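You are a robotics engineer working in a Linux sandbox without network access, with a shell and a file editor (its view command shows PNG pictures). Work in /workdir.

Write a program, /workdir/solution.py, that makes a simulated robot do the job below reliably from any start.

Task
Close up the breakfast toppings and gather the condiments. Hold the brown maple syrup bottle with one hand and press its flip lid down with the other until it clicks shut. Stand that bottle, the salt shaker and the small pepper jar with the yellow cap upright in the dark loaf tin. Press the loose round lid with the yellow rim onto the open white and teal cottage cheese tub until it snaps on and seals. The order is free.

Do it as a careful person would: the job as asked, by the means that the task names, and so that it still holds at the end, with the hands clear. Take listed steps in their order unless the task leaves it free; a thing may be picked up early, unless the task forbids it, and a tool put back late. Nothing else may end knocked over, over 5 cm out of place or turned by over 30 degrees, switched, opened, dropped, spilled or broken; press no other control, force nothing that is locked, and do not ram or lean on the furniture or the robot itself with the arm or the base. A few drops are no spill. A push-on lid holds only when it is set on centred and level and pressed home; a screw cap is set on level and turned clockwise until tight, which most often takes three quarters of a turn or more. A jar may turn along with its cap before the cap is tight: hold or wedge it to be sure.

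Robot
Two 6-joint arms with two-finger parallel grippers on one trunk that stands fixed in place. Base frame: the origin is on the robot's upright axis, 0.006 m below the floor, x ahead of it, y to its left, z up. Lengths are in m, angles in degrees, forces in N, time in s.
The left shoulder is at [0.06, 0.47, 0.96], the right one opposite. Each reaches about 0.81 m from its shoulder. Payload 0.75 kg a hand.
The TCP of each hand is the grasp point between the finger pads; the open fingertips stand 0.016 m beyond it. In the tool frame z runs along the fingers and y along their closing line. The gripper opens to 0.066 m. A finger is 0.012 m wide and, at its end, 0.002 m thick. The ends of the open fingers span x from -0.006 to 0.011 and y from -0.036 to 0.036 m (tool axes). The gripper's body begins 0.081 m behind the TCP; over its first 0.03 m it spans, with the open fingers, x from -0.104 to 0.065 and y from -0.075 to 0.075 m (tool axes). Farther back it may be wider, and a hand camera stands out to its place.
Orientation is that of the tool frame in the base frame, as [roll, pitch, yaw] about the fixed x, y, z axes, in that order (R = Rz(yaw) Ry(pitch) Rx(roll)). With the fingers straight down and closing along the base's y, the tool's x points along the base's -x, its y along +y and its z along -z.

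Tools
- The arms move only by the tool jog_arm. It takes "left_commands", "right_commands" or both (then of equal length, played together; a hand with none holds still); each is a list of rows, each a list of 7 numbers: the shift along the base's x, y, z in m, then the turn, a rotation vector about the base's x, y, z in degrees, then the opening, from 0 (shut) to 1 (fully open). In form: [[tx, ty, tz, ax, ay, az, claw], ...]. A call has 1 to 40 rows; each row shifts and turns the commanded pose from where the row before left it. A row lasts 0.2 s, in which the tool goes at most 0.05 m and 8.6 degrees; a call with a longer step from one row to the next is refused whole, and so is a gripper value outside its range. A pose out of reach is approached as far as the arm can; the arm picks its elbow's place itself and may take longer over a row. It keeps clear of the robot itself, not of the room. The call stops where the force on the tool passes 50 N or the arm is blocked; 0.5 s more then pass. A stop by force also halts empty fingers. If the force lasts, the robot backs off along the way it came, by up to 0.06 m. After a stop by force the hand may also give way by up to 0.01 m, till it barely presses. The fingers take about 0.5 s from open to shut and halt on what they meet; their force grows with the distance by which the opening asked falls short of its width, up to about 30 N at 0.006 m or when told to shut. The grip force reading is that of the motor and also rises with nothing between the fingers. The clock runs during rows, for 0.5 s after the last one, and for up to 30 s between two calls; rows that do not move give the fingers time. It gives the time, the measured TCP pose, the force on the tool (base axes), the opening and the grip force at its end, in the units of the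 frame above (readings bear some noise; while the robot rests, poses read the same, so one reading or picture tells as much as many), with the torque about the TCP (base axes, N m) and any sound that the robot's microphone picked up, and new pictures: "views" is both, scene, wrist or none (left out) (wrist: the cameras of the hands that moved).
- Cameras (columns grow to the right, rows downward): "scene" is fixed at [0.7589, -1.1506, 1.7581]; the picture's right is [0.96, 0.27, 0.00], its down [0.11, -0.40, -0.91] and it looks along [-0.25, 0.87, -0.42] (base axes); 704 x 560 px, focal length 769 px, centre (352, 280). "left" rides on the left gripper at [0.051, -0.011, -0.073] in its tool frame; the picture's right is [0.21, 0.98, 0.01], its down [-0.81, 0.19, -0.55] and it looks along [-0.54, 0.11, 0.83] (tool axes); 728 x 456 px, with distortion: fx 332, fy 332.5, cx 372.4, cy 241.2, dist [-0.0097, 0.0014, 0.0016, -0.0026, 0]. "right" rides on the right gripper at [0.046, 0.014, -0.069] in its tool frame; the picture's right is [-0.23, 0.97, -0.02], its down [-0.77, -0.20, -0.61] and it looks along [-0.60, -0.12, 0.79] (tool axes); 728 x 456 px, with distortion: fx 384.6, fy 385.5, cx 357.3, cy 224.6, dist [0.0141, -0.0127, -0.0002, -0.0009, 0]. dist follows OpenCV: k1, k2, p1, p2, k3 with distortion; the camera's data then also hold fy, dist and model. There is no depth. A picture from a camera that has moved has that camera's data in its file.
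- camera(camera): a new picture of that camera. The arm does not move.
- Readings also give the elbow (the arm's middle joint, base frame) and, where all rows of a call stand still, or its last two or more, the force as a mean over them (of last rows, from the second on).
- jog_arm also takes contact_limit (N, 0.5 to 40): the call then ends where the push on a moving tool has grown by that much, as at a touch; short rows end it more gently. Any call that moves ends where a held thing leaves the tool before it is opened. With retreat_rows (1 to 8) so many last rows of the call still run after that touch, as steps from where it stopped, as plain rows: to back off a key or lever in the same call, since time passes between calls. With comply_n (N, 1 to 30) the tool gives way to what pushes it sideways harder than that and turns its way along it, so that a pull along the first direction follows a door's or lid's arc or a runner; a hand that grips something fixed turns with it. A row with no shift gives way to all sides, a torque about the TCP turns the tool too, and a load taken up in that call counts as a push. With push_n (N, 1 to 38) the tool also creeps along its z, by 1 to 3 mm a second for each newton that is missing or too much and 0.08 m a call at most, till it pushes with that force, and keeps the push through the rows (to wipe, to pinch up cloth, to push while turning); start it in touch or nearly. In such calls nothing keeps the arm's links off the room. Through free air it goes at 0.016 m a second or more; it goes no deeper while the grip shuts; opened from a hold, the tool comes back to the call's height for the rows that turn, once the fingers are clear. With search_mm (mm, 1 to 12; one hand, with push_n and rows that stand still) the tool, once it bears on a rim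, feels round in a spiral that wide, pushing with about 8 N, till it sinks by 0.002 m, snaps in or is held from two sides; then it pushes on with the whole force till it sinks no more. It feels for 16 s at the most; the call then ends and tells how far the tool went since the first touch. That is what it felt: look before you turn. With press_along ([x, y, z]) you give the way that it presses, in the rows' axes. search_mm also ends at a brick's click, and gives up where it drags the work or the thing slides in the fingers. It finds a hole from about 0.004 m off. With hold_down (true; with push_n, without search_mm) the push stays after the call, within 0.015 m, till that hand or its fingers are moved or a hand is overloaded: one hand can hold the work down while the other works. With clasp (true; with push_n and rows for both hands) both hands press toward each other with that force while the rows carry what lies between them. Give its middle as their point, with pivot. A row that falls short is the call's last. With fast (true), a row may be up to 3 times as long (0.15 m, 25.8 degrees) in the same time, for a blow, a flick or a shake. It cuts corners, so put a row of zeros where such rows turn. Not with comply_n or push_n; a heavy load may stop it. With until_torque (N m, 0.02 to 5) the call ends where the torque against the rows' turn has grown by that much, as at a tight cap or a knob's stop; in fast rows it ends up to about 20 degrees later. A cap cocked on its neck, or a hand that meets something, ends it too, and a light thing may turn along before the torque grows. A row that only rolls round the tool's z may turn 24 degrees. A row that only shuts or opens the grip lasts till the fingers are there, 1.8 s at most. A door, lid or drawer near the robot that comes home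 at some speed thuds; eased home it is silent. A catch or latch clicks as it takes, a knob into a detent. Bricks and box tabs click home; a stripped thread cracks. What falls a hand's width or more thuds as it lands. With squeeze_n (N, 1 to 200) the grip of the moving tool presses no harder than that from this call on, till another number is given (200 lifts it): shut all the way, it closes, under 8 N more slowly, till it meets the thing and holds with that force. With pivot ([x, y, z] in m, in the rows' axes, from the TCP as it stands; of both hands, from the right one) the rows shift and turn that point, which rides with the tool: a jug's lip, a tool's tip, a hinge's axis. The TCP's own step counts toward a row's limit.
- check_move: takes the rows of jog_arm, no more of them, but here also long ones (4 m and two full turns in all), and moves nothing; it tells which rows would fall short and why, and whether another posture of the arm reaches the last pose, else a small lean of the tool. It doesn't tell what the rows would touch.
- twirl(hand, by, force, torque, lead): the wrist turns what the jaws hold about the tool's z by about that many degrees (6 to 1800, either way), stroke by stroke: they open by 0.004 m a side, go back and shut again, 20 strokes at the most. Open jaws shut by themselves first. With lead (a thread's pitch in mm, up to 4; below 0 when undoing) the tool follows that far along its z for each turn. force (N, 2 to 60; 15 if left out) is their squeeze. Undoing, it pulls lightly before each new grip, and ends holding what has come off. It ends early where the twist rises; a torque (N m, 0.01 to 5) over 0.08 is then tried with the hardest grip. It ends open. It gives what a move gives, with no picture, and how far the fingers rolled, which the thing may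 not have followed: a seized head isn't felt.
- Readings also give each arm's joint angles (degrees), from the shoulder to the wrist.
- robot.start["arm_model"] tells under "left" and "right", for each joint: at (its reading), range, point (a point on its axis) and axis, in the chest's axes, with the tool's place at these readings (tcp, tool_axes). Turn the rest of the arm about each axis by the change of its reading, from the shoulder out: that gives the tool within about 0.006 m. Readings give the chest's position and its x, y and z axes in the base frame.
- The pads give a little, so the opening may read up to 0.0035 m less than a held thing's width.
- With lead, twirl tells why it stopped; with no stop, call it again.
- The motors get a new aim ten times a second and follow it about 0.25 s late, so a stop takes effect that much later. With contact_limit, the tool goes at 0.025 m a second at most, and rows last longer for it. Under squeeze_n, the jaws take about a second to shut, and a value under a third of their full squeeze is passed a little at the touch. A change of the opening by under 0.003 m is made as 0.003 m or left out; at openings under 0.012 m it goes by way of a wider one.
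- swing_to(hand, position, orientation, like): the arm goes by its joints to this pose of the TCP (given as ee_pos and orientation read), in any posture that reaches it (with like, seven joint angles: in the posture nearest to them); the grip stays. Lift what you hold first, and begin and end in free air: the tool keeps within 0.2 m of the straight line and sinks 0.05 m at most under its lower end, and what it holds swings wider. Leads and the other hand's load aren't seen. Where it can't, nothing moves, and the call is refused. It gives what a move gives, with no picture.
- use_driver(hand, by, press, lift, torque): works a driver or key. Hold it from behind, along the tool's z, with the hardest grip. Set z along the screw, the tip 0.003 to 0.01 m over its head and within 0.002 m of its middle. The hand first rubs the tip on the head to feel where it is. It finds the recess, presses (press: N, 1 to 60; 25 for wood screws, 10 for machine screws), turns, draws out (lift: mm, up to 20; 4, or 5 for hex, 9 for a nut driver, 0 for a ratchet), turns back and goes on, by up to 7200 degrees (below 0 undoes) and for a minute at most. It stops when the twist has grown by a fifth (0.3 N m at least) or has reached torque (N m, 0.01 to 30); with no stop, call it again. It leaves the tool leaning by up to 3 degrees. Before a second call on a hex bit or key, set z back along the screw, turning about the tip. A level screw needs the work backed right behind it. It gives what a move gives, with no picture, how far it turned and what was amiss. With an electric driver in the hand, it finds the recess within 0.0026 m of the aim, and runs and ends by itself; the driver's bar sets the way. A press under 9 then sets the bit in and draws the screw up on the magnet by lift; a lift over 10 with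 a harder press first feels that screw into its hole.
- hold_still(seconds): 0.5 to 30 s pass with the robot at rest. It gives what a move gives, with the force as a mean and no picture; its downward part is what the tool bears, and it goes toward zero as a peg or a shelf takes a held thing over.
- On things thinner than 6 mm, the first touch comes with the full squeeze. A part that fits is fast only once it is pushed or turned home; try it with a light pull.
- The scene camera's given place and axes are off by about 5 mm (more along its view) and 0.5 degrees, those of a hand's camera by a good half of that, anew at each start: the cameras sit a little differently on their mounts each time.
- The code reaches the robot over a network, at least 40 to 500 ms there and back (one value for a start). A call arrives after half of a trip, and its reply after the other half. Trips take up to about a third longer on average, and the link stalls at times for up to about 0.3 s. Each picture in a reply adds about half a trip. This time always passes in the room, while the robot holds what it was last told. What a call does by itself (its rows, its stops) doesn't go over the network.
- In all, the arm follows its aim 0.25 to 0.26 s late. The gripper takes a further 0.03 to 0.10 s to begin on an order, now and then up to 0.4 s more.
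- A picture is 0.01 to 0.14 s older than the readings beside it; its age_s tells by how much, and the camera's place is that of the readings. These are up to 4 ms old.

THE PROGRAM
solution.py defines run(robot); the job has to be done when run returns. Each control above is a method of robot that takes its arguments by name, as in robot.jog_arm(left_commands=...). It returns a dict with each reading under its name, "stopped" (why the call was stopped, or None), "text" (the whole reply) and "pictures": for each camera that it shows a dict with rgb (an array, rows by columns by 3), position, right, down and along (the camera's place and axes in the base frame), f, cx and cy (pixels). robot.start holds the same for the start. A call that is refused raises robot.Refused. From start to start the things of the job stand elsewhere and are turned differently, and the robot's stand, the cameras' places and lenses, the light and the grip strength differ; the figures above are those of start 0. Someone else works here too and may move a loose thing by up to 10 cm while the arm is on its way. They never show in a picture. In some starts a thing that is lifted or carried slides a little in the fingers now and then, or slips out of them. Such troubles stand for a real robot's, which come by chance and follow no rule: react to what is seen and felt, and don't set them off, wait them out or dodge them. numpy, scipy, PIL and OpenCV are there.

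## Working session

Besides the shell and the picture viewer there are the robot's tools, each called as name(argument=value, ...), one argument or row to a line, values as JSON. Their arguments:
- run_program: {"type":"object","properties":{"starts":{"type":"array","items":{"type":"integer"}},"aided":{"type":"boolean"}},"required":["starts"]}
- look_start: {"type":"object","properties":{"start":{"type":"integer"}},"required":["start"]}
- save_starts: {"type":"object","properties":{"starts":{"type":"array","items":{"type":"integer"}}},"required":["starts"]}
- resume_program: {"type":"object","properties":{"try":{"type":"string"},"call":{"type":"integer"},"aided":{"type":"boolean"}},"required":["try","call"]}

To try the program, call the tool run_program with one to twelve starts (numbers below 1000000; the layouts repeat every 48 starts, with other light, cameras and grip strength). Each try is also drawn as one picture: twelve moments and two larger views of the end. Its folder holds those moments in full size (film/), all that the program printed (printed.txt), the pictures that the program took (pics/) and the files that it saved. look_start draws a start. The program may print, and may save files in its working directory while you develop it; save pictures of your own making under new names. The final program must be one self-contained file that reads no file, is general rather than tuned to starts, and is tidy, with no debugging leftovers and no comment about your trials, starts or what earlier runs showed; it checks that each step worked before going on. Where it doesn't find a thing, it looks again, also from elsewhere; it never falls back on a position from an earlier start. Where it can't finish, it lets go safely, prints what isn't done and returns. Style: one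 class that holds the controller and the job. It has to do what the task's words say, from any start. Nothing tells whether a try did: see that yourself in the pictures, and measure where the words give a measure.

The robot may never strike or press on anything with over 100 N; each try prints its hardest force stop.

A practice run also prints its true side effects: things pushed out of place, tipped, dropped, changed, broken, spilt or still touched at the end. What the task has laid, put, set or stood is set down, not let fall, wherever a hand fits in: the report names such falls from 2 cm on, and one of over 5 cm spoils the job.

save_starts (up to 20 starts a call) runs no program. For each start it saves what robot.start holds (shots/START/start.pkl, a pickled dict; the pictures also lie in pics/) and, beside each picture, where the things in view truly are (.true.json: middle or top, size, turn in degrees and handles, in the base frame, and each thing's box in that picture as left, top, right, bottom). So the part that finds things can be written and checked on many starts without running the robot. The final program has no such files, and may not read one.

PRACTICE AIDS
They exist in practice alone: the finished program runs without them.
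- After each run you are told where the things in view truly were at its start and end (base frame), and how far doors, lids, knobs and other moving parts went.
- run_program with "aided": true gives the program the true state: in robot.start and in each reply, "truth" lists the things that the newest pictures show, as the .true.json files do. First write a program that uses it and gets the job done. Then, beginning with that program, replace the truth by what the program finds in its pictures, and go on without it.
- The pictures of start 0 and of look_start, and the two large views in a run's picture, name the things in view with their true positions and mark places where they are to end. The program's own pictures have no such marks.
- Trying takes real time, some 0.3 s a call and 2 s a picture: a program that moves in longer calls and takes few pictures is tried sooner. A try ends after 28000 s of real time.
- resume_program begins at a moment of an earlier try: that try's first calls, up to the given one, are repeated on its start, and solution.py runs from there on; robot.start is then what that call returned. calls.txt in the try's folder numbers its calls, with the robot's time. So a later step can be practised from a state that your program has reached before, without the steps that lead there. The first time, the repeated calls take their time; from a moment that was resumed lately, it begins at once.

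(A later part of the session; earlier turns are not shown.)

```bash
cd /workdir/dev && cat parts/50_plan.py parts/90_job.py
```

```text
#CONSTANTS

# The top of the trunk's platform, its front and its half width.
PLATFORM_TOP, PLATFORM_FRONT, PLATFORM_SIDE = 0.833, 0.18, 0.6

# The tilts at which things that have fallen come to rest: lying, or leaning on something.
FALLEN = {"salt": (93, 60, 30), "jar": (90, 60, 30), "bottle": (90, 65, 45, 25)}
#FUNCTIONS

def outside(*distances):
    """The distance to a box, given the distances beyond its faces along each axis."""
    distances = np.array(distances)
    return np.sqrt((np.maximum(distances, 0)**2).sum(0)) + np.minimum(distances.max(0), 0)


def distance_to(thing, points):
    x, y, z = np.moveaxis((points - thing.position) @ thing.axes / thing.size, -1, 0)
    length, width, height = SIZES[thing.name]
    if thing.name == "tin":
        wall = outside(np.abs(x) - length + 0.03, np.abs(y) - width + 0.03) - 0.03
        inner = np.interp(z, (0.005, height), (0.024, 0.009))
        return thing.size[0] * outside(np.maximum(wall, -inner - wall), z - height)
    if thing.name == "bottle":
        length, width = (np.interp(z, (0.108, 0.157), (half, 0.02)) for half in (length, width))
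    return thing.size[0] * outside(np.hypot(np.maximum(np.abs(x) - length + width, 0), y) - width,
                                   np.abs(z - height / 2) - height / 2)


def distance_to_flap(bottle, points):
    centre, axes = flap_pose(bottle, bottle.flap)
    x, y, z = np.moveaxis((points - centre) @ axes, -1, 0)
    return outside(np.hypot(x, y) - 0.022, np.abs(z) - 0.005)


def skin(thing):
    """Points spread over a thing."""
    return thing.position + mesh(thing)[0][:, ::5].reshape(-1, 3) * thing.size @ thing.axes.T


def carried(thing, pose):
    """A thing that is given in the tool frame, in the base frame."""
    return changed(thing, position=pose[0] + pose[1] @ thing.position, axes=pose[1] @ thing.axes)


def in_tool(thing, pose):
    return changed(thing, position=(thing.position - pose[0]) @ pose[1], axes=pose[1].T @ thing.axes)


def nearer_hand(point):
    return "left" if point[1] > 0 else "right"


def strain(path):
    """A cost for postures near the joints' limits or with a straight wrist."""
    low = np.where(np.arange(6) == 4, 22 * DEG, JOINT_LOW)
    return 2 * np.exp(-np.minimum(path - low, JOINT_HIGH - path) / DEG / [5, 5, 10, 5, 7, 5]).sum(-1)


def squeeze(gap, scale=0.008):
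    """A cost for passing close to something."""
    return 4 * np.exp(np.minimum(-gap / scale, 20))

#INIT
        self.load = dict.fromkeys(HANDS)
        self.clutter_gaps = {}
        self.doubts = set()
#BODY

    # ---------------------------------------------------------------- planning moves

    def map_obstacles(self):
        """Keep the distances to what stands on the counter besides the things of the job."""
        grid = level_grid(MAP_LOW, MAP_HIGH, CELL, self.counter)
        foreign = self.over_counter(grid, 0.015)
        for thing in self.things.values():
            foreign &= ~ndimage.binary_fill_holes(distance_to(thing, grid) < 0.035)
        for low, high in ((0.02, 0.04), (0.05, 0.07), (0.08, CLUTTER_HEIGHT)):
            taken = ndimage.binary_opening(foreign & (self.clutter > low), np.ones((5, 5)))
            self.clutter_gaps[high] = np.float32(CELL * ndimage.distance_transform_edt(~taken) - 0.015)

    @contextmanager
    def supposing(self, name, thing):
        """Plan as if a thing stood elsewhere, or were gone."""
        known = self.things
        self.things = {key: value for key, value in {**known, name: thing}.items() if value}
        try:
            yield
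        finally:
            self.things = known

    def crowding(self, hand, path, opening, load=None, touch=(), other=None, scale=0.008):
        """For each posture, a cost for how near the arm and its load come to anything.

        The fingers may meet what `touch` names. `other` holds the balls of the other arm.
        """
        balls = np.array([self.arm_balls(hand, q, width)[:-4] for q, width in zip(path, np.broadcast_to(opening, len(path)))])
        if load:
            points = np.array([skin(carried(load, forward(self.shoulder[hand], q))) for q in path])
            balls = np.concatenate([balls, np.pad(points, ((0, 0), (0, 0), (0, 1)))], 1)
        points, radii = balls[..., :3], balls[..., 3]
        x, y, z = np.moveaxis(points, -1, 0)
        gaps = {name: distance_to(thing, points) for name, thing in self.things.items()}
        if "bottle" in self.things and self.things["bottle"].flap > 30 * DEG:
            gaps["flap"] = distance_to_flap(self.things["bottle"], points)
        gaps["counter"] = outside(self.edge - points @ self.inward, z - self.counter)
        gaps["platform"] = outside(x - PLATFORM_FRONT, np.abs(y) - PLATFORM_SIDE, z - PLATFORM_TOP)
        gaps["head"] = np.hypot(x + 0.19, y) - 0.1
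        if other is not None:
            gaps["arm"] = (cdist(other[:, :3], points.reshape(-1, 3)) - other[:, 3:]).min(0).reshape(x.shape)
        for name in set(touch) & set(gaps):
            gaps[name][:, :2 * len(FINGER)] = 1
        clutter = np.min([outside(on_map(layer, points), z - self.counter - height)
                          for height, layer in self.clutter_gaps.items()], 0)
        return (squeeze((np.min(list(gaps.values()), 0) - radii).min(1), scale)
                + np.clip(2 - (clutter - radii).min(1) / 0.01, 0, 4))

    def trace(self, hand, poses):
        """The postures for a row of tool poses, or None unless the arm passes smoothly through them."""
        path = []
        for position, axes in poses:
            q = inverse(self.shoulder[hand], position, axes)
            if q is None or q[4] < 15 * DEG or (path and np.abs(q - path[-1]).max() > 50 * DEG):
                return None
            path.append(q)

    def balls(self, hand):
        return self.arm_balls(hand, self.posture(hand), self.reading[hand + "_width"])

    def way_cost(self, hand, path):
        """The cost of a free move: its length, its nearness to things, a load that tilts or leaves the counter."""
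        load, path = self.load[hand], np.array(path)
        cost = self.crowding(hand, path, max(self.opening[hand], self.reading[hand + "_width"]), load,
                             other=self.balls(OTHER[hand]), scale=0.012)
        cost = cost + 10 * np.maximum(cost - 3, 0) + 0.2 * strain(path)
        if load:
            positions, frames = map(np.array, zip(*(forward(self.shoulder[hand], q) for q in path)))
            cost += np.interp(positions @ self.inward - self.edge, (-0.03, 0.05), (0.4, 0))
            if load.name != "lid":
                cost += (np.linalg.norm(frames @ self.pose(hand)[1][2] - UP, axis=1) / 0.45)**4
        return (cost + 0.05).sum()

    def go(self, hand, goal):
        """Move freely to a posture: up and in as far as needed, across, and down again."""
        start, step = self.posture(hand), 0.025 if self.load[hand] else 0.04
        ends = []
        for q in (start, goal):
            position = forward(self.shoulder[hand], q)[0]
            paths = (self.straight_path(hand, q, position + rise * UP - back * heading(q[0]), step=0.025)
                     for rise, back in product((0, 0.05, 0.1, 0.16, 0.24), (0, 0.07, 0.15)))
            ends.append([(self.way_cost(hand, path), path) for path in paths if path])
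        best, route = np.inf, None
        for (leave, out), (arrive, back) in sorted(product(*ends), key=lambda pair: pair[0][0] + pair[1][0]):
            if leave + arrive < best:
                across = self.joint_path(hand, out[-1], back[-1], step)
                if leave + arrive + 0.05 * len(across) < best:
                    cost = leave + arrive + self.way_cost(hand, across)
                    if cost < best:
                        best, route = cost, out + across + back[::-1] + [goal]
        require(best < 80, "no free way for the arm")
        self.move(hand, route, rest=1)

    def move(self, hand, path, **options):
        """Follow a path to its end. A thing that leaves the fingers stops it only if it is a load."""
        require(path, "a move is out of reach")
        for _ in range(3):
            if self.follow({hand: path}, **options):
                return
            reason = self.reading["stopped"] or "out of reach"
            require(not self.load[hand] and "left the tool" in reason, f"a move fell short: {reason}")
            gaps = np.abs(np.array(path) - self.posture(hand)).max(1)
            if gaps[-1] < 2 * DEG:
                return
            path = path[gaps.argmin():]

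    def line(self, hand, position, axes=None, step=0.015, tolerance=None):
        """Move the tool in a straight line."""
        path = self.straight_path(hand, self.posture(hand), position, axes, step)
        self.move(hand, path, rest=2 if tolerance else 0)
        if tolerance:
            self.settle(hand, path[-1], tolerance)

    def park(self, hand):
        home = inverse(SHOULDER[hand], SHOULDER[hand][0] + [0.22, 0, 0.27], tool_axes(0, 10 * DEG))
        if np.abs(self.posture(hand) - home).max() > 5 * DEG:
            self.go(hand, home)

    # ---------------------------------------------------------------- looking again

    def viewpoints(self, hand, target, distance, count):
        """Postures from which a hand's camera sees a point from different sides, with their costs."""
        options, radial = [], bearing(target - SHOULDER[hand][0])
        sight = unit([0, 0, 0.03] - self.mount[hand])
        for turn, lean, roll, far in self.random.uniform((-1.3, 0, -2.8, 0), (1.3, 1.2, 2.8, 1), (400, 4)):
            axes = tool_axes(radial + turn, lean, roll)
            path = self.trace(hand, [(target - axes @ (self.mount[hand] + (distance + 0.4 * far**3) * sight), axes)])
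            if path is not None:
                slant = np.arccos(-(axes @ sight)[2])
                options.append((6 * far**3 + (abs(slant - 0.55) / 0.35)**3, path[0], axes @ sight))
        if not options:
            return []
        costs, postures, sights = map(np.array, zip(*options))
        costs += strain(postures) + self.crowding(hand, postures, OPENING, scale=0.03)**3
        chosen, q = [], self.posture(hand)
        for _ in range(count):
            best = (costs + 0.3 * np.abs(postures - q).max(1)).argmin()
            q = postures[best]
            chosen.append((costs[best], q))
            costs += 3 * np.maximum(1 - np.linalg.norm(sights - sights[best], axis=1) / 0.8, 0)
        return [option for option in chosen if option[0] < 15]

    def look_at(self, target, distance=0.25, count=2, hand=None):
        """Picture a point from several sides."""
        hand = hand or nearer_hand(target)
        views = []
        self.park(OTHER[hand])
        self.opening[hand] = OPENING
        for _, q in self.viewpoints(hand, target, distance, count):
            self.go(hand, q)
            views += self.take_pictures([hand], scene=not views)
        return views

    def search_near(self, thing, views, radius):
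        """Search for a thing round the place where it is thought to be."""
        grid = level_grid(MAP_LOW, MAP_HIGH, CELL, middle(thing)[2])
        solid = self.over_counter(grid) | (np.abs(grid[..., :2]) < (PLATFORM_FRONT, PLATFORM_SIDE)).all(2)
        return self.search(thing, views, solid & (np.linalg.norm(grid - middle(thing), axis=2) < radius))

    def notice(self, views):
        """Follow things that the pictures show to have moved. Tells whether there are any."""
        noticed = False
        for name, thing in self.things.items():
            here = self.fit_resting(thing, views)
            if here.sight > 0.5 and here.fit < 0.6 * thing.usual:
                found = self.search_near(thing, self.unhidden(views, thing), 0.12)
                before = self.judge(found, [view for view in self.views[:3] if view.camera == "scene"])
                if (found.fit > max(0.7 * thing.usual, here.fit + 0.15, before.fit + 0.12)
                        and np.linalg.norm(found.position - thing.position) > 0.008):
                    self.things[name], noticed = found, True
                    self.doubts.add(name)
        return noticed

    def locate(self, name, hand=None):
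        """Find a thing anew from near by. If it is not there, look farther round and for it lying."""
        self.doubts.discard(name)
        thing, views = self.things[name], []
        guesses = [thing]
        for radius, distance, count in ((0.03, 0.24, 2), (0.15, 0.3, 3), (0.33, 0.38, 3)):
            views += self.look_at(middle(thing), distance, count, hand)
            found = max((self.search_near(guess, views, radius) for guess in guesses), key=fit_of)
            if found.fit > (0.6 if self.in_tin(found) else 0.75) * thing.usual:
                if name in FALLEN and tilt(found) > 0.2:
                    found = self.refine(found, views, [0.002] * 3, [0.05] * 3, np.geomspace(0.003, 0.001, 12))
                self.things[name] = self.find_flap(found, views) if found.flap else found
                self.notice(views)
                return
            foot = np.r_[middle(thing)[:2], self.support(name, middle(thing))]
            guesses = [changed(thing, position=foot + thing.size[0] * SIZES[name][1] * np.sin(angle * DEG) * UP
                               - SIZES[name][2] / 2 * np.sin(angle * DEG) * heading(np.pi / 2), axes=rotation([-angle * DEG, 0, 0]))
                       for angle in (0, *FALLEN.get(name, ()))]
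            if name == "lid":
                guesses = [changed(guesses[0], upturned=upturned) for upturned in (False, True)]
        raise RuntimeError(f"the {name} is not to be seen")
#CONSTANTS

TASKS = {"salt": "stand the salt shaker in the tin", "jar": "stand the pepper jar in the tin",
         "bottle": "shut the syrup bottle and stand it in the tin", "lid": "seal the tub with its lid"}
#INIT
        self.placed = set()
#BODY

    # ---------------------------------------------------------------- the job

    def take_stock(self):
        """Calibrate the arms and find the counter and all things, looking again where that is needed."""
        self.views = [self.make_view(*item) for item in self.robot.start["pictures"].items()]
        self.raise_hands()
        self.survey(0)
        if abs(bearing(self.inward)) > 15 * DEG:
            self.survey(bearing(self.inward))
        self.find_things()
        for turn in (20, -20):
            if min(map(fit_of, self.things.values())) < 0.3:
                self.survey(0.5 * bearing(self.inward) + turn * DEG)
                self.find_things()
        for name, thing in self.things.items():
            require(thing.fit > 0.25, f"the {name} is not to be seen")
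        self.map_obstacles()
        for hand in HANDS:
            if sum(a.camera == b.camera == hand for a, b, _, _ in self.ties) < 6:
                foot = np.r_[SHOULDER[hand][0][:2], self.counter]
                self.views += self.look_at(foot + (self.edge + 0.1 - foot @ self.inward) * self.inward, 0.3, 7, hand)
                self.calibrate_anew()
                self.things = {name: self.fit_resting(changed(thing, position=np.r_[thing.position[:2], self.counter]), self.views)
                               for name, thing in self.things.items()}

    def attempt(self, step, *arguments):
        """Take a step, and tell whether it went through."""
        try:
            step(*arguments)
        except (RuntimeError, self.robot.Refused) as trouble:
            print("Trouble:", trouble)
            return False
        return True

    def let_go(self, hand):
        """Get a hand empty and clear after a step has gone wrong."""
        self.relax(hand)
        if self.load[hand] and self.put_back and self.set_fingers(hand, 0) > 0.002:
            self.attempt(self.put_back)
        if self.load[hand]:
            thing = carried(self.load[hand], self.pose(hand))
            drop = (skin(thing)[:, 2].min() - self.support(thing.name, middle(thing))) * UP
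            if self.set_fingers(hand, 0) > 0.002:
                path = self.straight_path(hand, self.posture(hand), self.pose(hand)[0] - drop, step=0.005)
                self.follow({hand: path or []}, contact_limit=30)
            self.things[thing.name] = changed(thing, axes=rotation(righting(thing.axes)) @ thing.axes,
                                              position=np.r_[middle(thing)[:2], self.support(thing.name, middle(thing))])
            self.load[hand] = None
        near = self.crowding(hand, [self.posture(hand)], self.opening[hand])[0] > 1
        if (near or self.opening[hand] == 0) and self.reading[hand + "_width"] > 0.002:
            self.release(hand, 0.05)
        elif near:
            position, axes = self.pose(hand)
            self.line(hand, position - 0.05 * axes[:, 2], step=0.01)

    def next_step(self, name):
        """What brings a thing nearer to where the job wants it; None when it is there."""
        thing = self.things[name]
        if name == "lid":
            return None if name in self.placed else self.seal_tub if thing.position[2] > self.counter + 0.07 else self.lay_lid
        if tilt(thing) > 0.2:
            return partial(self.stand_up, name)
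        if thing.flap:
            return self.shut_bottle
        return None if name in self.placed and self.in_tin(thing) else partial(self.carry, name, self.slots(name))

    def work_on(self, name):
        troubles = 0
        for _ in range(24):
            step = partial(self.locate, max(self.doubts)) if self.doubts else self.next_step(name)
            if step is None or troubles == 4:
                return
            if not self.attempt(step):
                troubles += 1
                self.doubts.add(name)
                for hand in sorted(HANDS, key=lambda hand: self.reading[hand + "_width"]):
                    self.attempt(self.let_go, hand)

    def review(self):
        """Look into the tin once more, and doubt what does not stand there as it was put."""
        views = self.look_at(middle(self.things["tin"]), 0.28, 3)
        self.notice(views)
        for name in GRIPS:
            if name in self.placed and self.fit_resting(self.things[name], views).fit < 0.5 * self.things[name].usual:
                self.doubts.add(name)

    def do(self):
        undone = list(TASKS)
        if self.attempt(self.take_stock):
            for _ in range(3):
                for name in undone:
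                    self.work_on(name)
                self.attempt(self.review)
                undone = [name for name in TASKS if name in self.doubts or self.next_step(name)]
                if not undone:
                    break
            for hand in HANDS:
                self.attempt(self.park, hand)
        print("Not done: " + "; ".join(TASKS[name] for name in undone) if undone else "All done.")
```

```bash
cd /workdir/dev && cat parts/60_carry.py parts/70_flap.py
```

```text
#CONSTANTS

# Where things are gripped: the height, the width there, the leans of the tool, and the sides from which
# it may come. On the bottle's cap the fingers keep clear of the flip lid's hinge and thumb tab.
GRIPS = {"jar": ((0.072, 0.046, range(0, 76, 15), range(0, 360, 20)),),
         "salt": ((0.068, 0.037, range(0, 76, 15), range(0, 360, 20)),),
         "bottle": ((0.1, 0.0495, range(50, 81, 10), (0, 180)),
                    (0.169, 0.04, range(0, 76, 15), (*range(54, 127, 18), *range(225, 316, 18))))}
PAD = 0.009
#FUNCTIONS

def grip_pose(thing, grip, back=0.0, rise=0.0):
    """The tool's pose for a grip on a thing, drawn back along itself or raised."""
    axes = thing.axes @ tool_axes(grip.side, grip.lean, grip.roll)
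    point = thing.position + grip.height * thing.size[2] * thing.axes[:, 2]
    return point + rise * UP - (PAD + back) * axes[:, 2], axes


def righting(axes):
    """The shortest turn that sets some axes upright."""
    across = np.cross(axes[:, 2], UP)
    return across / np.sinc(np.arccos(min(axes[2, 2], 1.0)) / np.pi)


def stand_off(thing, grip):
    """How far the tool has to be drawn back for the fingers to be clear of a thing."""
    length, _, height = SIZES[thing.name]
    return 0.025 + min((height - grip.height) / max(np.cos(grip.lean), 0.1), length / max(np.sin(grip.lean), 0.1))


def pair_cost(pick, place):
    """The cost of two like grips; endless where the wrist would have to roll the long way round."""
    return pick.cost + place.cost if abs(pick.path[0, 5] - place.path[0, 5]) < 160 * DEG else np.inf

#INIT
        self.put_back = None
#BODY

    # ---------------------------------------------------------------- carrying things

    def lift_height(self, thing):
        return SIZES["tin"][2] * thing.size[2] + 0.02 if self.in_tin(thing) else 0.03

    def in_tin(self, thing):
        return self.support(thing.name, middle(thing)) == self.counter + TIN_FLOOR

    def grip_cost(self, grip):
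        thing, hand = grip.thing, grip.hand
        with self.supposing(thing.name, thing):
            near = self.crowding(hand, grip.path, grip.width + 0.018, touch=[thing.name]).max()
            if thing.flap:
                near = max(near, 2 * self.crowding(hand, grip.path[1:2], grip.width, touch=[thing.name], scale=0.004)[0])
        return strain(grip.path).max() + 0.3 * (grip.lean / (45 * DEG) - 0.7)**2 + near

    def grips(self, thing, wanted=None):
        """The usable grips on a thing as it stands. Grips that hold it alike have the same key."""
        found, lift = {}, self.lift_height(thing)
        for hand, (height, width, leans, sides), roll in product(HANDS, GRIPS[thing.name], (0, 180)):
            for lean, side in product(leans, sides):
                key = (hand, height, lean, roll, side * (thing.name == "bottle"))
                if wanted is not None and key not in wanted:
                    continue
                grip = SimpleNamespace(hand=hand, height=height, width=width * thing.size[0], thing=thing,
                                       side=side * DEG, lean=lean * DEG, roll=roll * DEG)
                offsets = ((0, lift), (0, 0), (stand_off(thing, grip) / 2, 0), (stand_off(thing, grip), 0))
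                grip.path = self.trace(hand, (grip_pose(thing, grip, *offset) for offset in offsets))
                grip.cost = np.inf if grip.path is None else self.grip_cost(grip)
                if grip.cost < (found[key].cost if key in found else 7):
                    found[key] = grip
        return found

    def standing_cost(self, thing):
        """A cost for how near a thing would stand to others."""
        points = skin(thing)
        gap = min(distance_to(other, points).min() for other in self.things.values() if other.name != thing.name)
        return squeeze(gap, 0.006 if self.in_tin(thing) else 0.015)

    def free_stands(self, thing, yaws):
        """Poses between the arms in which a thing may be stood for a while, with their costs."""
        along = np.cross(UP, self.inward)
        spots = [(self.edge + depth) * self.inward + side * along + self.counter * UP
                 for depth, side in product((0.055, 0.1, 0.145), np.arange(-0.25, 0.26, 0.05))]
        spots = [(8 * max(np.linalg.norm(spot - SHOULDER[hand][0]) - 0.5 for hand in HANDS), spot) for spot in spots
                 if min(on_map(layer, spot) for layer in self.clutter_gaps.values()) > 0.05]
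        spots += [(4, np.array([PLATFORM_FRONT - 0.06, y, PLATFORM_TOP])) for y in (-0.06, 0.06)]
        stands = [(cost, changed(thing, position=spot, axes=rot_z(yaw))) for (cost, spot), yaw in product(spots, yaws)]
        stands = [(cost + 3 * self.standing_cost(stand), stand) for cost, stand in stands if not self.in_tin(stand)]
        return sorted((option for option in stands if option[0] < 6), key=first)

    def best_carry(self, picks, goals):
        """The cheapest pair of like grips on a thing where it is and at one of its goals."""
        best = (np.inf, None, None)
        for cost, goal in sorted(goals, key=first):
            wanted = {key for key, pick in picks.items() if cost + pick.cost + 0.3 < best[0]}
            for key, place in self.grips(goal, wanted).items():
                best = min(best, (cost + pair_cost(picks[key], place), picks[key], place), key=first)
        return best

    def plan_carry(self, name, goals):
        """Grips that take a thing to a goal, or else to a stand from which it can go on."""
        thing = self.things[name]
        picks = self.grips(thing)
        best = self.best_carry(picks, goals)
        if best[0] > 6:
            places = {}
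            for cost, goal in sorted(goals, key=first)[:24]:
                for key, place in self.grips(goal).items():
                    places[key] = min(places.get(key, np.inf), cost + place.cost)
            floor = 3 + min(places.values(), default=np.inf) + min((pick.cost for pick in picks.values()), default=np.inf)
            for cost, stand in self.free_stands(thing, np.arange(8 if name == "bottle" else 1) * 45 * DEG)[:40]:
                if floor + cost + 1 < best[0]:
                    grips = self.grips(stand)
                    onward = min((grip.cost + places.get(key, np.inf) for key, grip in grips.items()), default=np.inf)
                    for key in grips.keys() & picks.keys():
                        total = 3 + cost + pair_cost(picks[key], grips[key]) + onward
                        best = min(best, (total, picks[key], grips[key]), key=first)
        require(best[1], f"no grip takes the {name} to its place")
        return best

    def confirm(self, name, hand):
        """Check from close by that nothing was moved, and give the thing as this hand's camera sees it."""
        thing, views = self.things[name], self.take_pictures([hand], scene=True)
        require(not self.notice(views), "something was moved")
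        seen = self.fit_resting(thing, [view for view in views if view.camera == hand])
        shift = seen.position - thing.position
        require(seen.sight < 0.4 or seen.fit > 0.4 * thing.usual and np.linalg.norm(shift) < 0.015,
                f"the {name} is not where it was")
        self.things[name] = moved(thing, np.clip(2 * seen.sight - 0.6, 0, 1) * shift)
        return self.things[name]

    def grasp(self, grip):
        hand, name = grip.hand, grip.thing.name
        self.park(OTHER[hand])
        self.opening[hand] = OPENING
        self.go(hand, grip.path[-1])
        thing = self.confirm(name, hand)
        self.opening[hand] = min(grip.width + 0.02, OPENING)
        self.line(hand, *grip_pose(thing, grip, stand_off(thing, grip) - 0.01), tolerance=0.002)
        self.line(hand, *grip_pose(thing, grip), step=0.01, tolerance=0.0012)
        width = self.set_fingers(hand, 0)
        require(abs(width - grip.width) < 0.009, f"the fingers missed the {name}")

    def release(self, hand, back):
        """Open the fingers, as wide as there is room, and draw them back."""
        self.load[hand], least = None, min(self.reading[hand + "_width"] + 0.018, OPENING)
        narrow, wide = self.crowding(hand, [self.posture(hand)] * 2, [least, OPENING])
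        self.set_fingers(hand, OPENING if wide < min(narrow, 2) else least)
        position, axes = self.pose(hand)
        self.line(hand, position - back * axes[:, 2], step=0.01)

    def check_load(self, hand):
        """Measure how the carried thing sits in the fingers, in case it has slid."""
        views = self.take_pictures([hand], scene=True)
        load, (position, axes), pads = self.load[hand], self.pose(hand), np.array([0, 0, PAD])
        require(self.reading[hand + "_width"] > 0.002, f"the {load.name} slipped out")
        require(not self.notice(views), "something was moved")
        views = [changed(view, position=(view.position - position) @ axes, axes=axes.T @ view.axes) for view in views]

        def slide(fit):
            return np.linalg.norm(skin(fit) - skin(load), axis=1).max()

        fits = (self.refine(moved(load, 0, rot_y(turn), pads), views, (0.005, 0.001, 0.005), (0.01, 0.08, 0.01),
                            np.geomspace(0.003, 0.0006, 14), pivot=pads) for turn in (0, 0, -0.35, 0.35))
        best = max(fits, key=lambda fit: fit.fit - 2 * slide(fit))
        if best.fit > max(0.5 * load.usual, self.judge(load, views).fit + 0.05) and slide(best) > 0.005:
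            self.load[hand] = best

    def set_down(self, place):
        """Stand the carried thing upright where a grip has it, and see that it stays there."""
        hand, goal = place.hand, place.thing
        self.go(hand, place.path[0])
        self.check_load(hand)
        axes, load = grip_pose(goal, place)[1], self.load[hand]
        axes = rotation(righting(axes @ load.axes)) @ axes
        position = goal.position - axes @ load.position
        above = position + self.lift_height(goal) * UP
        if self.trace(hand, [(above, axes)]) is not None:
            self.line(hand, above, axes, tolerance=0.003)
        self.line(hand, position + 0.012 * UP, axes, step=0.012, tolerance=0.002)
        self.line(hand, position - 0.003 * UP, axes, step=0.004)
        self.things[goal.name] = goal
        self.release(hand, stand_off(goal, place))
        self.placed.add(goal.name)
        self.locate(goal.name, hand)

    def pick_up(self, pick):
        self.grasp(pick)
        self.placed.discard(pick.thing.name)
        thing = self.things.pop(pick.thing.name)
        self.load[pick.hand] = in_tool(thing, self.pose(pick.hand))
        return thing

    def carry(self, name, goals):
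        """Take a thing one stage towards the best of its goals."""
        _, pick, place = self.plan_carry(name, goals)
        thing = self.pick_up(pick)
        self.put_back = partial(self.set_down, pick)
        self.line(pick.hand, *grip_pose(thing, pick, rise=self.lift_height(thing)), step=0.008)
        self.set_down(place)

    def plan_righting(self, thing):
        """A grip on a fallen thing, and the stages in which it is tipped up over its foot."""
        side, (height, width, _, _) = bearing(-thing.axes[2]), GRIPS[thing.name][-1]
        pivot = thing.position + thing.size[0] * SIZES[thing.name][1] * thing.axes @ heading(side)
        ways = []
        for swing, x, y in product(range(-180, 181, 45), *[(0, -0.03, 0.03)] * 2):
            stages = [moved(thing, part * np.array([x, y, 0]), rot_z(part**1.5 * swing * DEG) @ rotation(part * righting(thing.axes)), pivot)
                      for part in np.linspace(0, 1, 10)]
            ground = self.support(thing.name, stages[-1].position + 0.035 * heading(np.arange(6.0)))
            if np.ptp(ground) == 0:
                stages[-1].position[2] = ground[0]
                ways.append((max(map(self.standing_cost, stages[5:])) + abs(swing) / 120 + 300 * height * np.hypot(x, y), stages))
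        best = (np.inf, None, None)
        for (cost, stages), hand, lean, roll in product(sorted(ways, key=first), HANDS, range(30, 106, 15), (0, 180)):
            if cost < best[0]:
                grip = SimpleNamespace(hand=hand, height=height, width=width * thing.size[0], thing=thing, side=side, lean=lean * DEG, roll=roll * DEG)
                back = stand_off(thing, grip)
                poses = [grip_pose(thing, grip, back), *(grip_pose(stage, grip) for stage in stages), grip_pose(stages[-1], grip, back), grip_pose(stages[-1], grip, rise=self.lift_height(stages[-1]))]
                cost += self.steps_cost(hand, [(*pose, grip.width + 0.012) for pose in poses], [thing.name])
                if cost < best[0]:
                    best = (cost, changed(grip, path=self.trace(hand, poses)[::-1]), stages)
        require(best[0] < 30, f"the {thing.name} cannot be stood up")
        return best

    def stand_up(self, name):
        _, grip, stages = self.plan_righting(self.things[name])
        self.pick_up(grip)
        self.put_back = None
        for stage in stages[1:]:
            self.line(grip.hand, *grip_pose(stage, grip, rise=0.003), step=0.008)
        self.set_down(changed(grip, thing=stages[-1]))

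    def slots(self, name):
        """Poses of a thing in the tin, with costs that fill the tin from its far end."""
        tin, thing = self.things["tin"], self.things[name]
        away = tin.position - SHOULDER[nearer_hand(tin.position)][0]
        axes = tin.axes if away @ tin.axes[:, 0] > 0 else tin.axes @ rot_z(np.pi)
        yaws, sides = (range(0, 360, 20), [0]) if name == "bottle" else ([0], [-0.01, 0, 0.01])
        later = sum(other != name and not self.in_tin(self.things[other]) for other in GRIPS)
        slots = []
        for x, y, yaw in product(np.arange(0.072, 0.058 * later - 0.075, -0.012), sides, yaws):
            slot = changed(thing, position=tin.position + axes @ (tin.size * [x, y, TIN_FLOOR]), axes=axes @ rot_z(yaw * DEG))
            cost = self.standing_cost(slot)
            if cost < 2:
                slots.append((2 * cost + 30 * (0.072 - x) * (later > 0), slot))
        return sorted(slots, key=first)[:60]
#CONSTANTS

# The way of the fingertips that shuts the flip lid: behind and above its hinge.
SWEEP = ((0.058, 0.045), (0.058, -0.004), (0.036, 0.002), (0.018, 0.018), (0.0, 0.028), (-0.016, 0.026), (-0.026, 0.02),
         (-0.029, 0.014))
#FUNCTIONS

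def sweep_poses(bottle, stance):
    axes = bottle.axes @ stance
    return [(bottle.position + bottle.axes @ (HINGE * bottle.size[2] + [0, y * bottle.size[2], z])
             - FINGERTIP * axes[:, 2], axes) for y, z in SWEEP]

#BODY

    # ---------------------------------------------------------------- the bottle's flip lid

    def plan_shutting(self, bottle):
        """The cheapest grip on the bottle's body with a stance in which the other hand shuts its lid."""
        height, _, leans, sides = GRIPS["bottle"][0]
        holds = self.grips(bottle, set(product(HANDS, [height], leans, (0, 180), sides)))
        holds = sorted(holds.values(), key=lambda grip: grip.cost)
        hands, best = {OTHER[grip.hand] for grip in holds}, (np.inf, None, None)
        for hand, turn, lean, roll in product(sorted(hands), range(-45, 46, 15), (35, 45, 55, 65), (0, 180)):
            stance = tool_axes((turn - 90) * DEG, lean * DEG, roll * DEG)
            ramp = np.arctan2(-stance[1, 2], -stance[2, 2]) - roll / 15 * DEG
            path = self.trace(hand, sweep_poses(bottle, stance)) if ramp > bottle.flap - 112 * DEG else None
            if path is None:
                continue
            for hold in holds:
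                cost = hold.cost + strain(path).max() + (turn / 45)**2 + (lean / 50)**4
                if hold.hand != hand and cost < best[0]:
                    other = self.arm_balls(hold.hand, hold.path[1], hold.width)
                    with self.supposing("bottle", bottle):
                        cost += self.crowding(hand, path, 0, touch=["bottle", "flap"], other=other).max()
                    best = min(best, (cost, hold, stance), key=first)
        return best

    def push(self, hand, force, towards=None, rest=3):
        """Bear down with the fingertips, at rest or on a level way."""
        path = [] if towards is None else self.straight_path(
            hand, self.posture(hand), np.r_[towards[:2], self.pose(hand)[0][2]], step=0.008)
        self.follow({hand: path or []}, rest, push_n=force, press_along=[0, 0, -1])

    def press(self, hand):
        """Press down ever harder until something clicks, and tell whether it did.

        The arm relaxes before it rises, so that the fingertips drag nothing along.
        """
        for force in (12, 22, 30, 35):
            self.push(hand, force, rest=18)
            clicked = "click" in self.heard or "snap" in self.heard
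            if clicked:
                break
        self.push(hand, 12, rest=12)
        self.push(hand, 1, rest=18)
        self.line(hand, self.pose(hand)[0] + 0.04 * UP, tolerance=0.008)
        return clicked

    def shut_bottle(self):
        """Hold the bottle where both hands reach it, swing its lid over and press it until it clicks."""
        bottle = self.things["bottle"]
        cost, hold, stance = self.plan_shutting(bottle)
        if cost > 4:
            goals, least = [], cost - 2
            for own, stand in self.free_stands(bottle, np.arange(-40, 221, 20) * DEG):
                if own < least:
                    goals.append((own + self.plan_shutting(stand)[0], stand))
                    least = min(least, goals[-1][0])
            if least < cost - 2:
                self.carry("bottle", [(2 * own, stand) for own, stand in goals if own < min(least + 2, cost - 2)])
                return
        require(hold, "the bottle cannot be reached with both hands")
        self.grasp(hold)
        hand, bottle = OTHER[hold.hand], self.things["bottle"]
        self.opening[hand] = 0
        self.go(hand, self.trace(hand, sweep_poses(bottle, stance))[0])
        self.heard = ""
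        for position, axes in sweep_poses(bottle, stance)[1:]:
            self.line(hand, position, axes, step=0.006)
        if self.press(hand) or bottle.flap < 4 * DEG:
            self.things["bottle"] = changed(bottle, flap=0)
        self.park(hand)
        self.release(hold.hand, stand_off(bottle, hold))
        require(self.things["bottle"].flap == 0, "the flip lid did not click")
```

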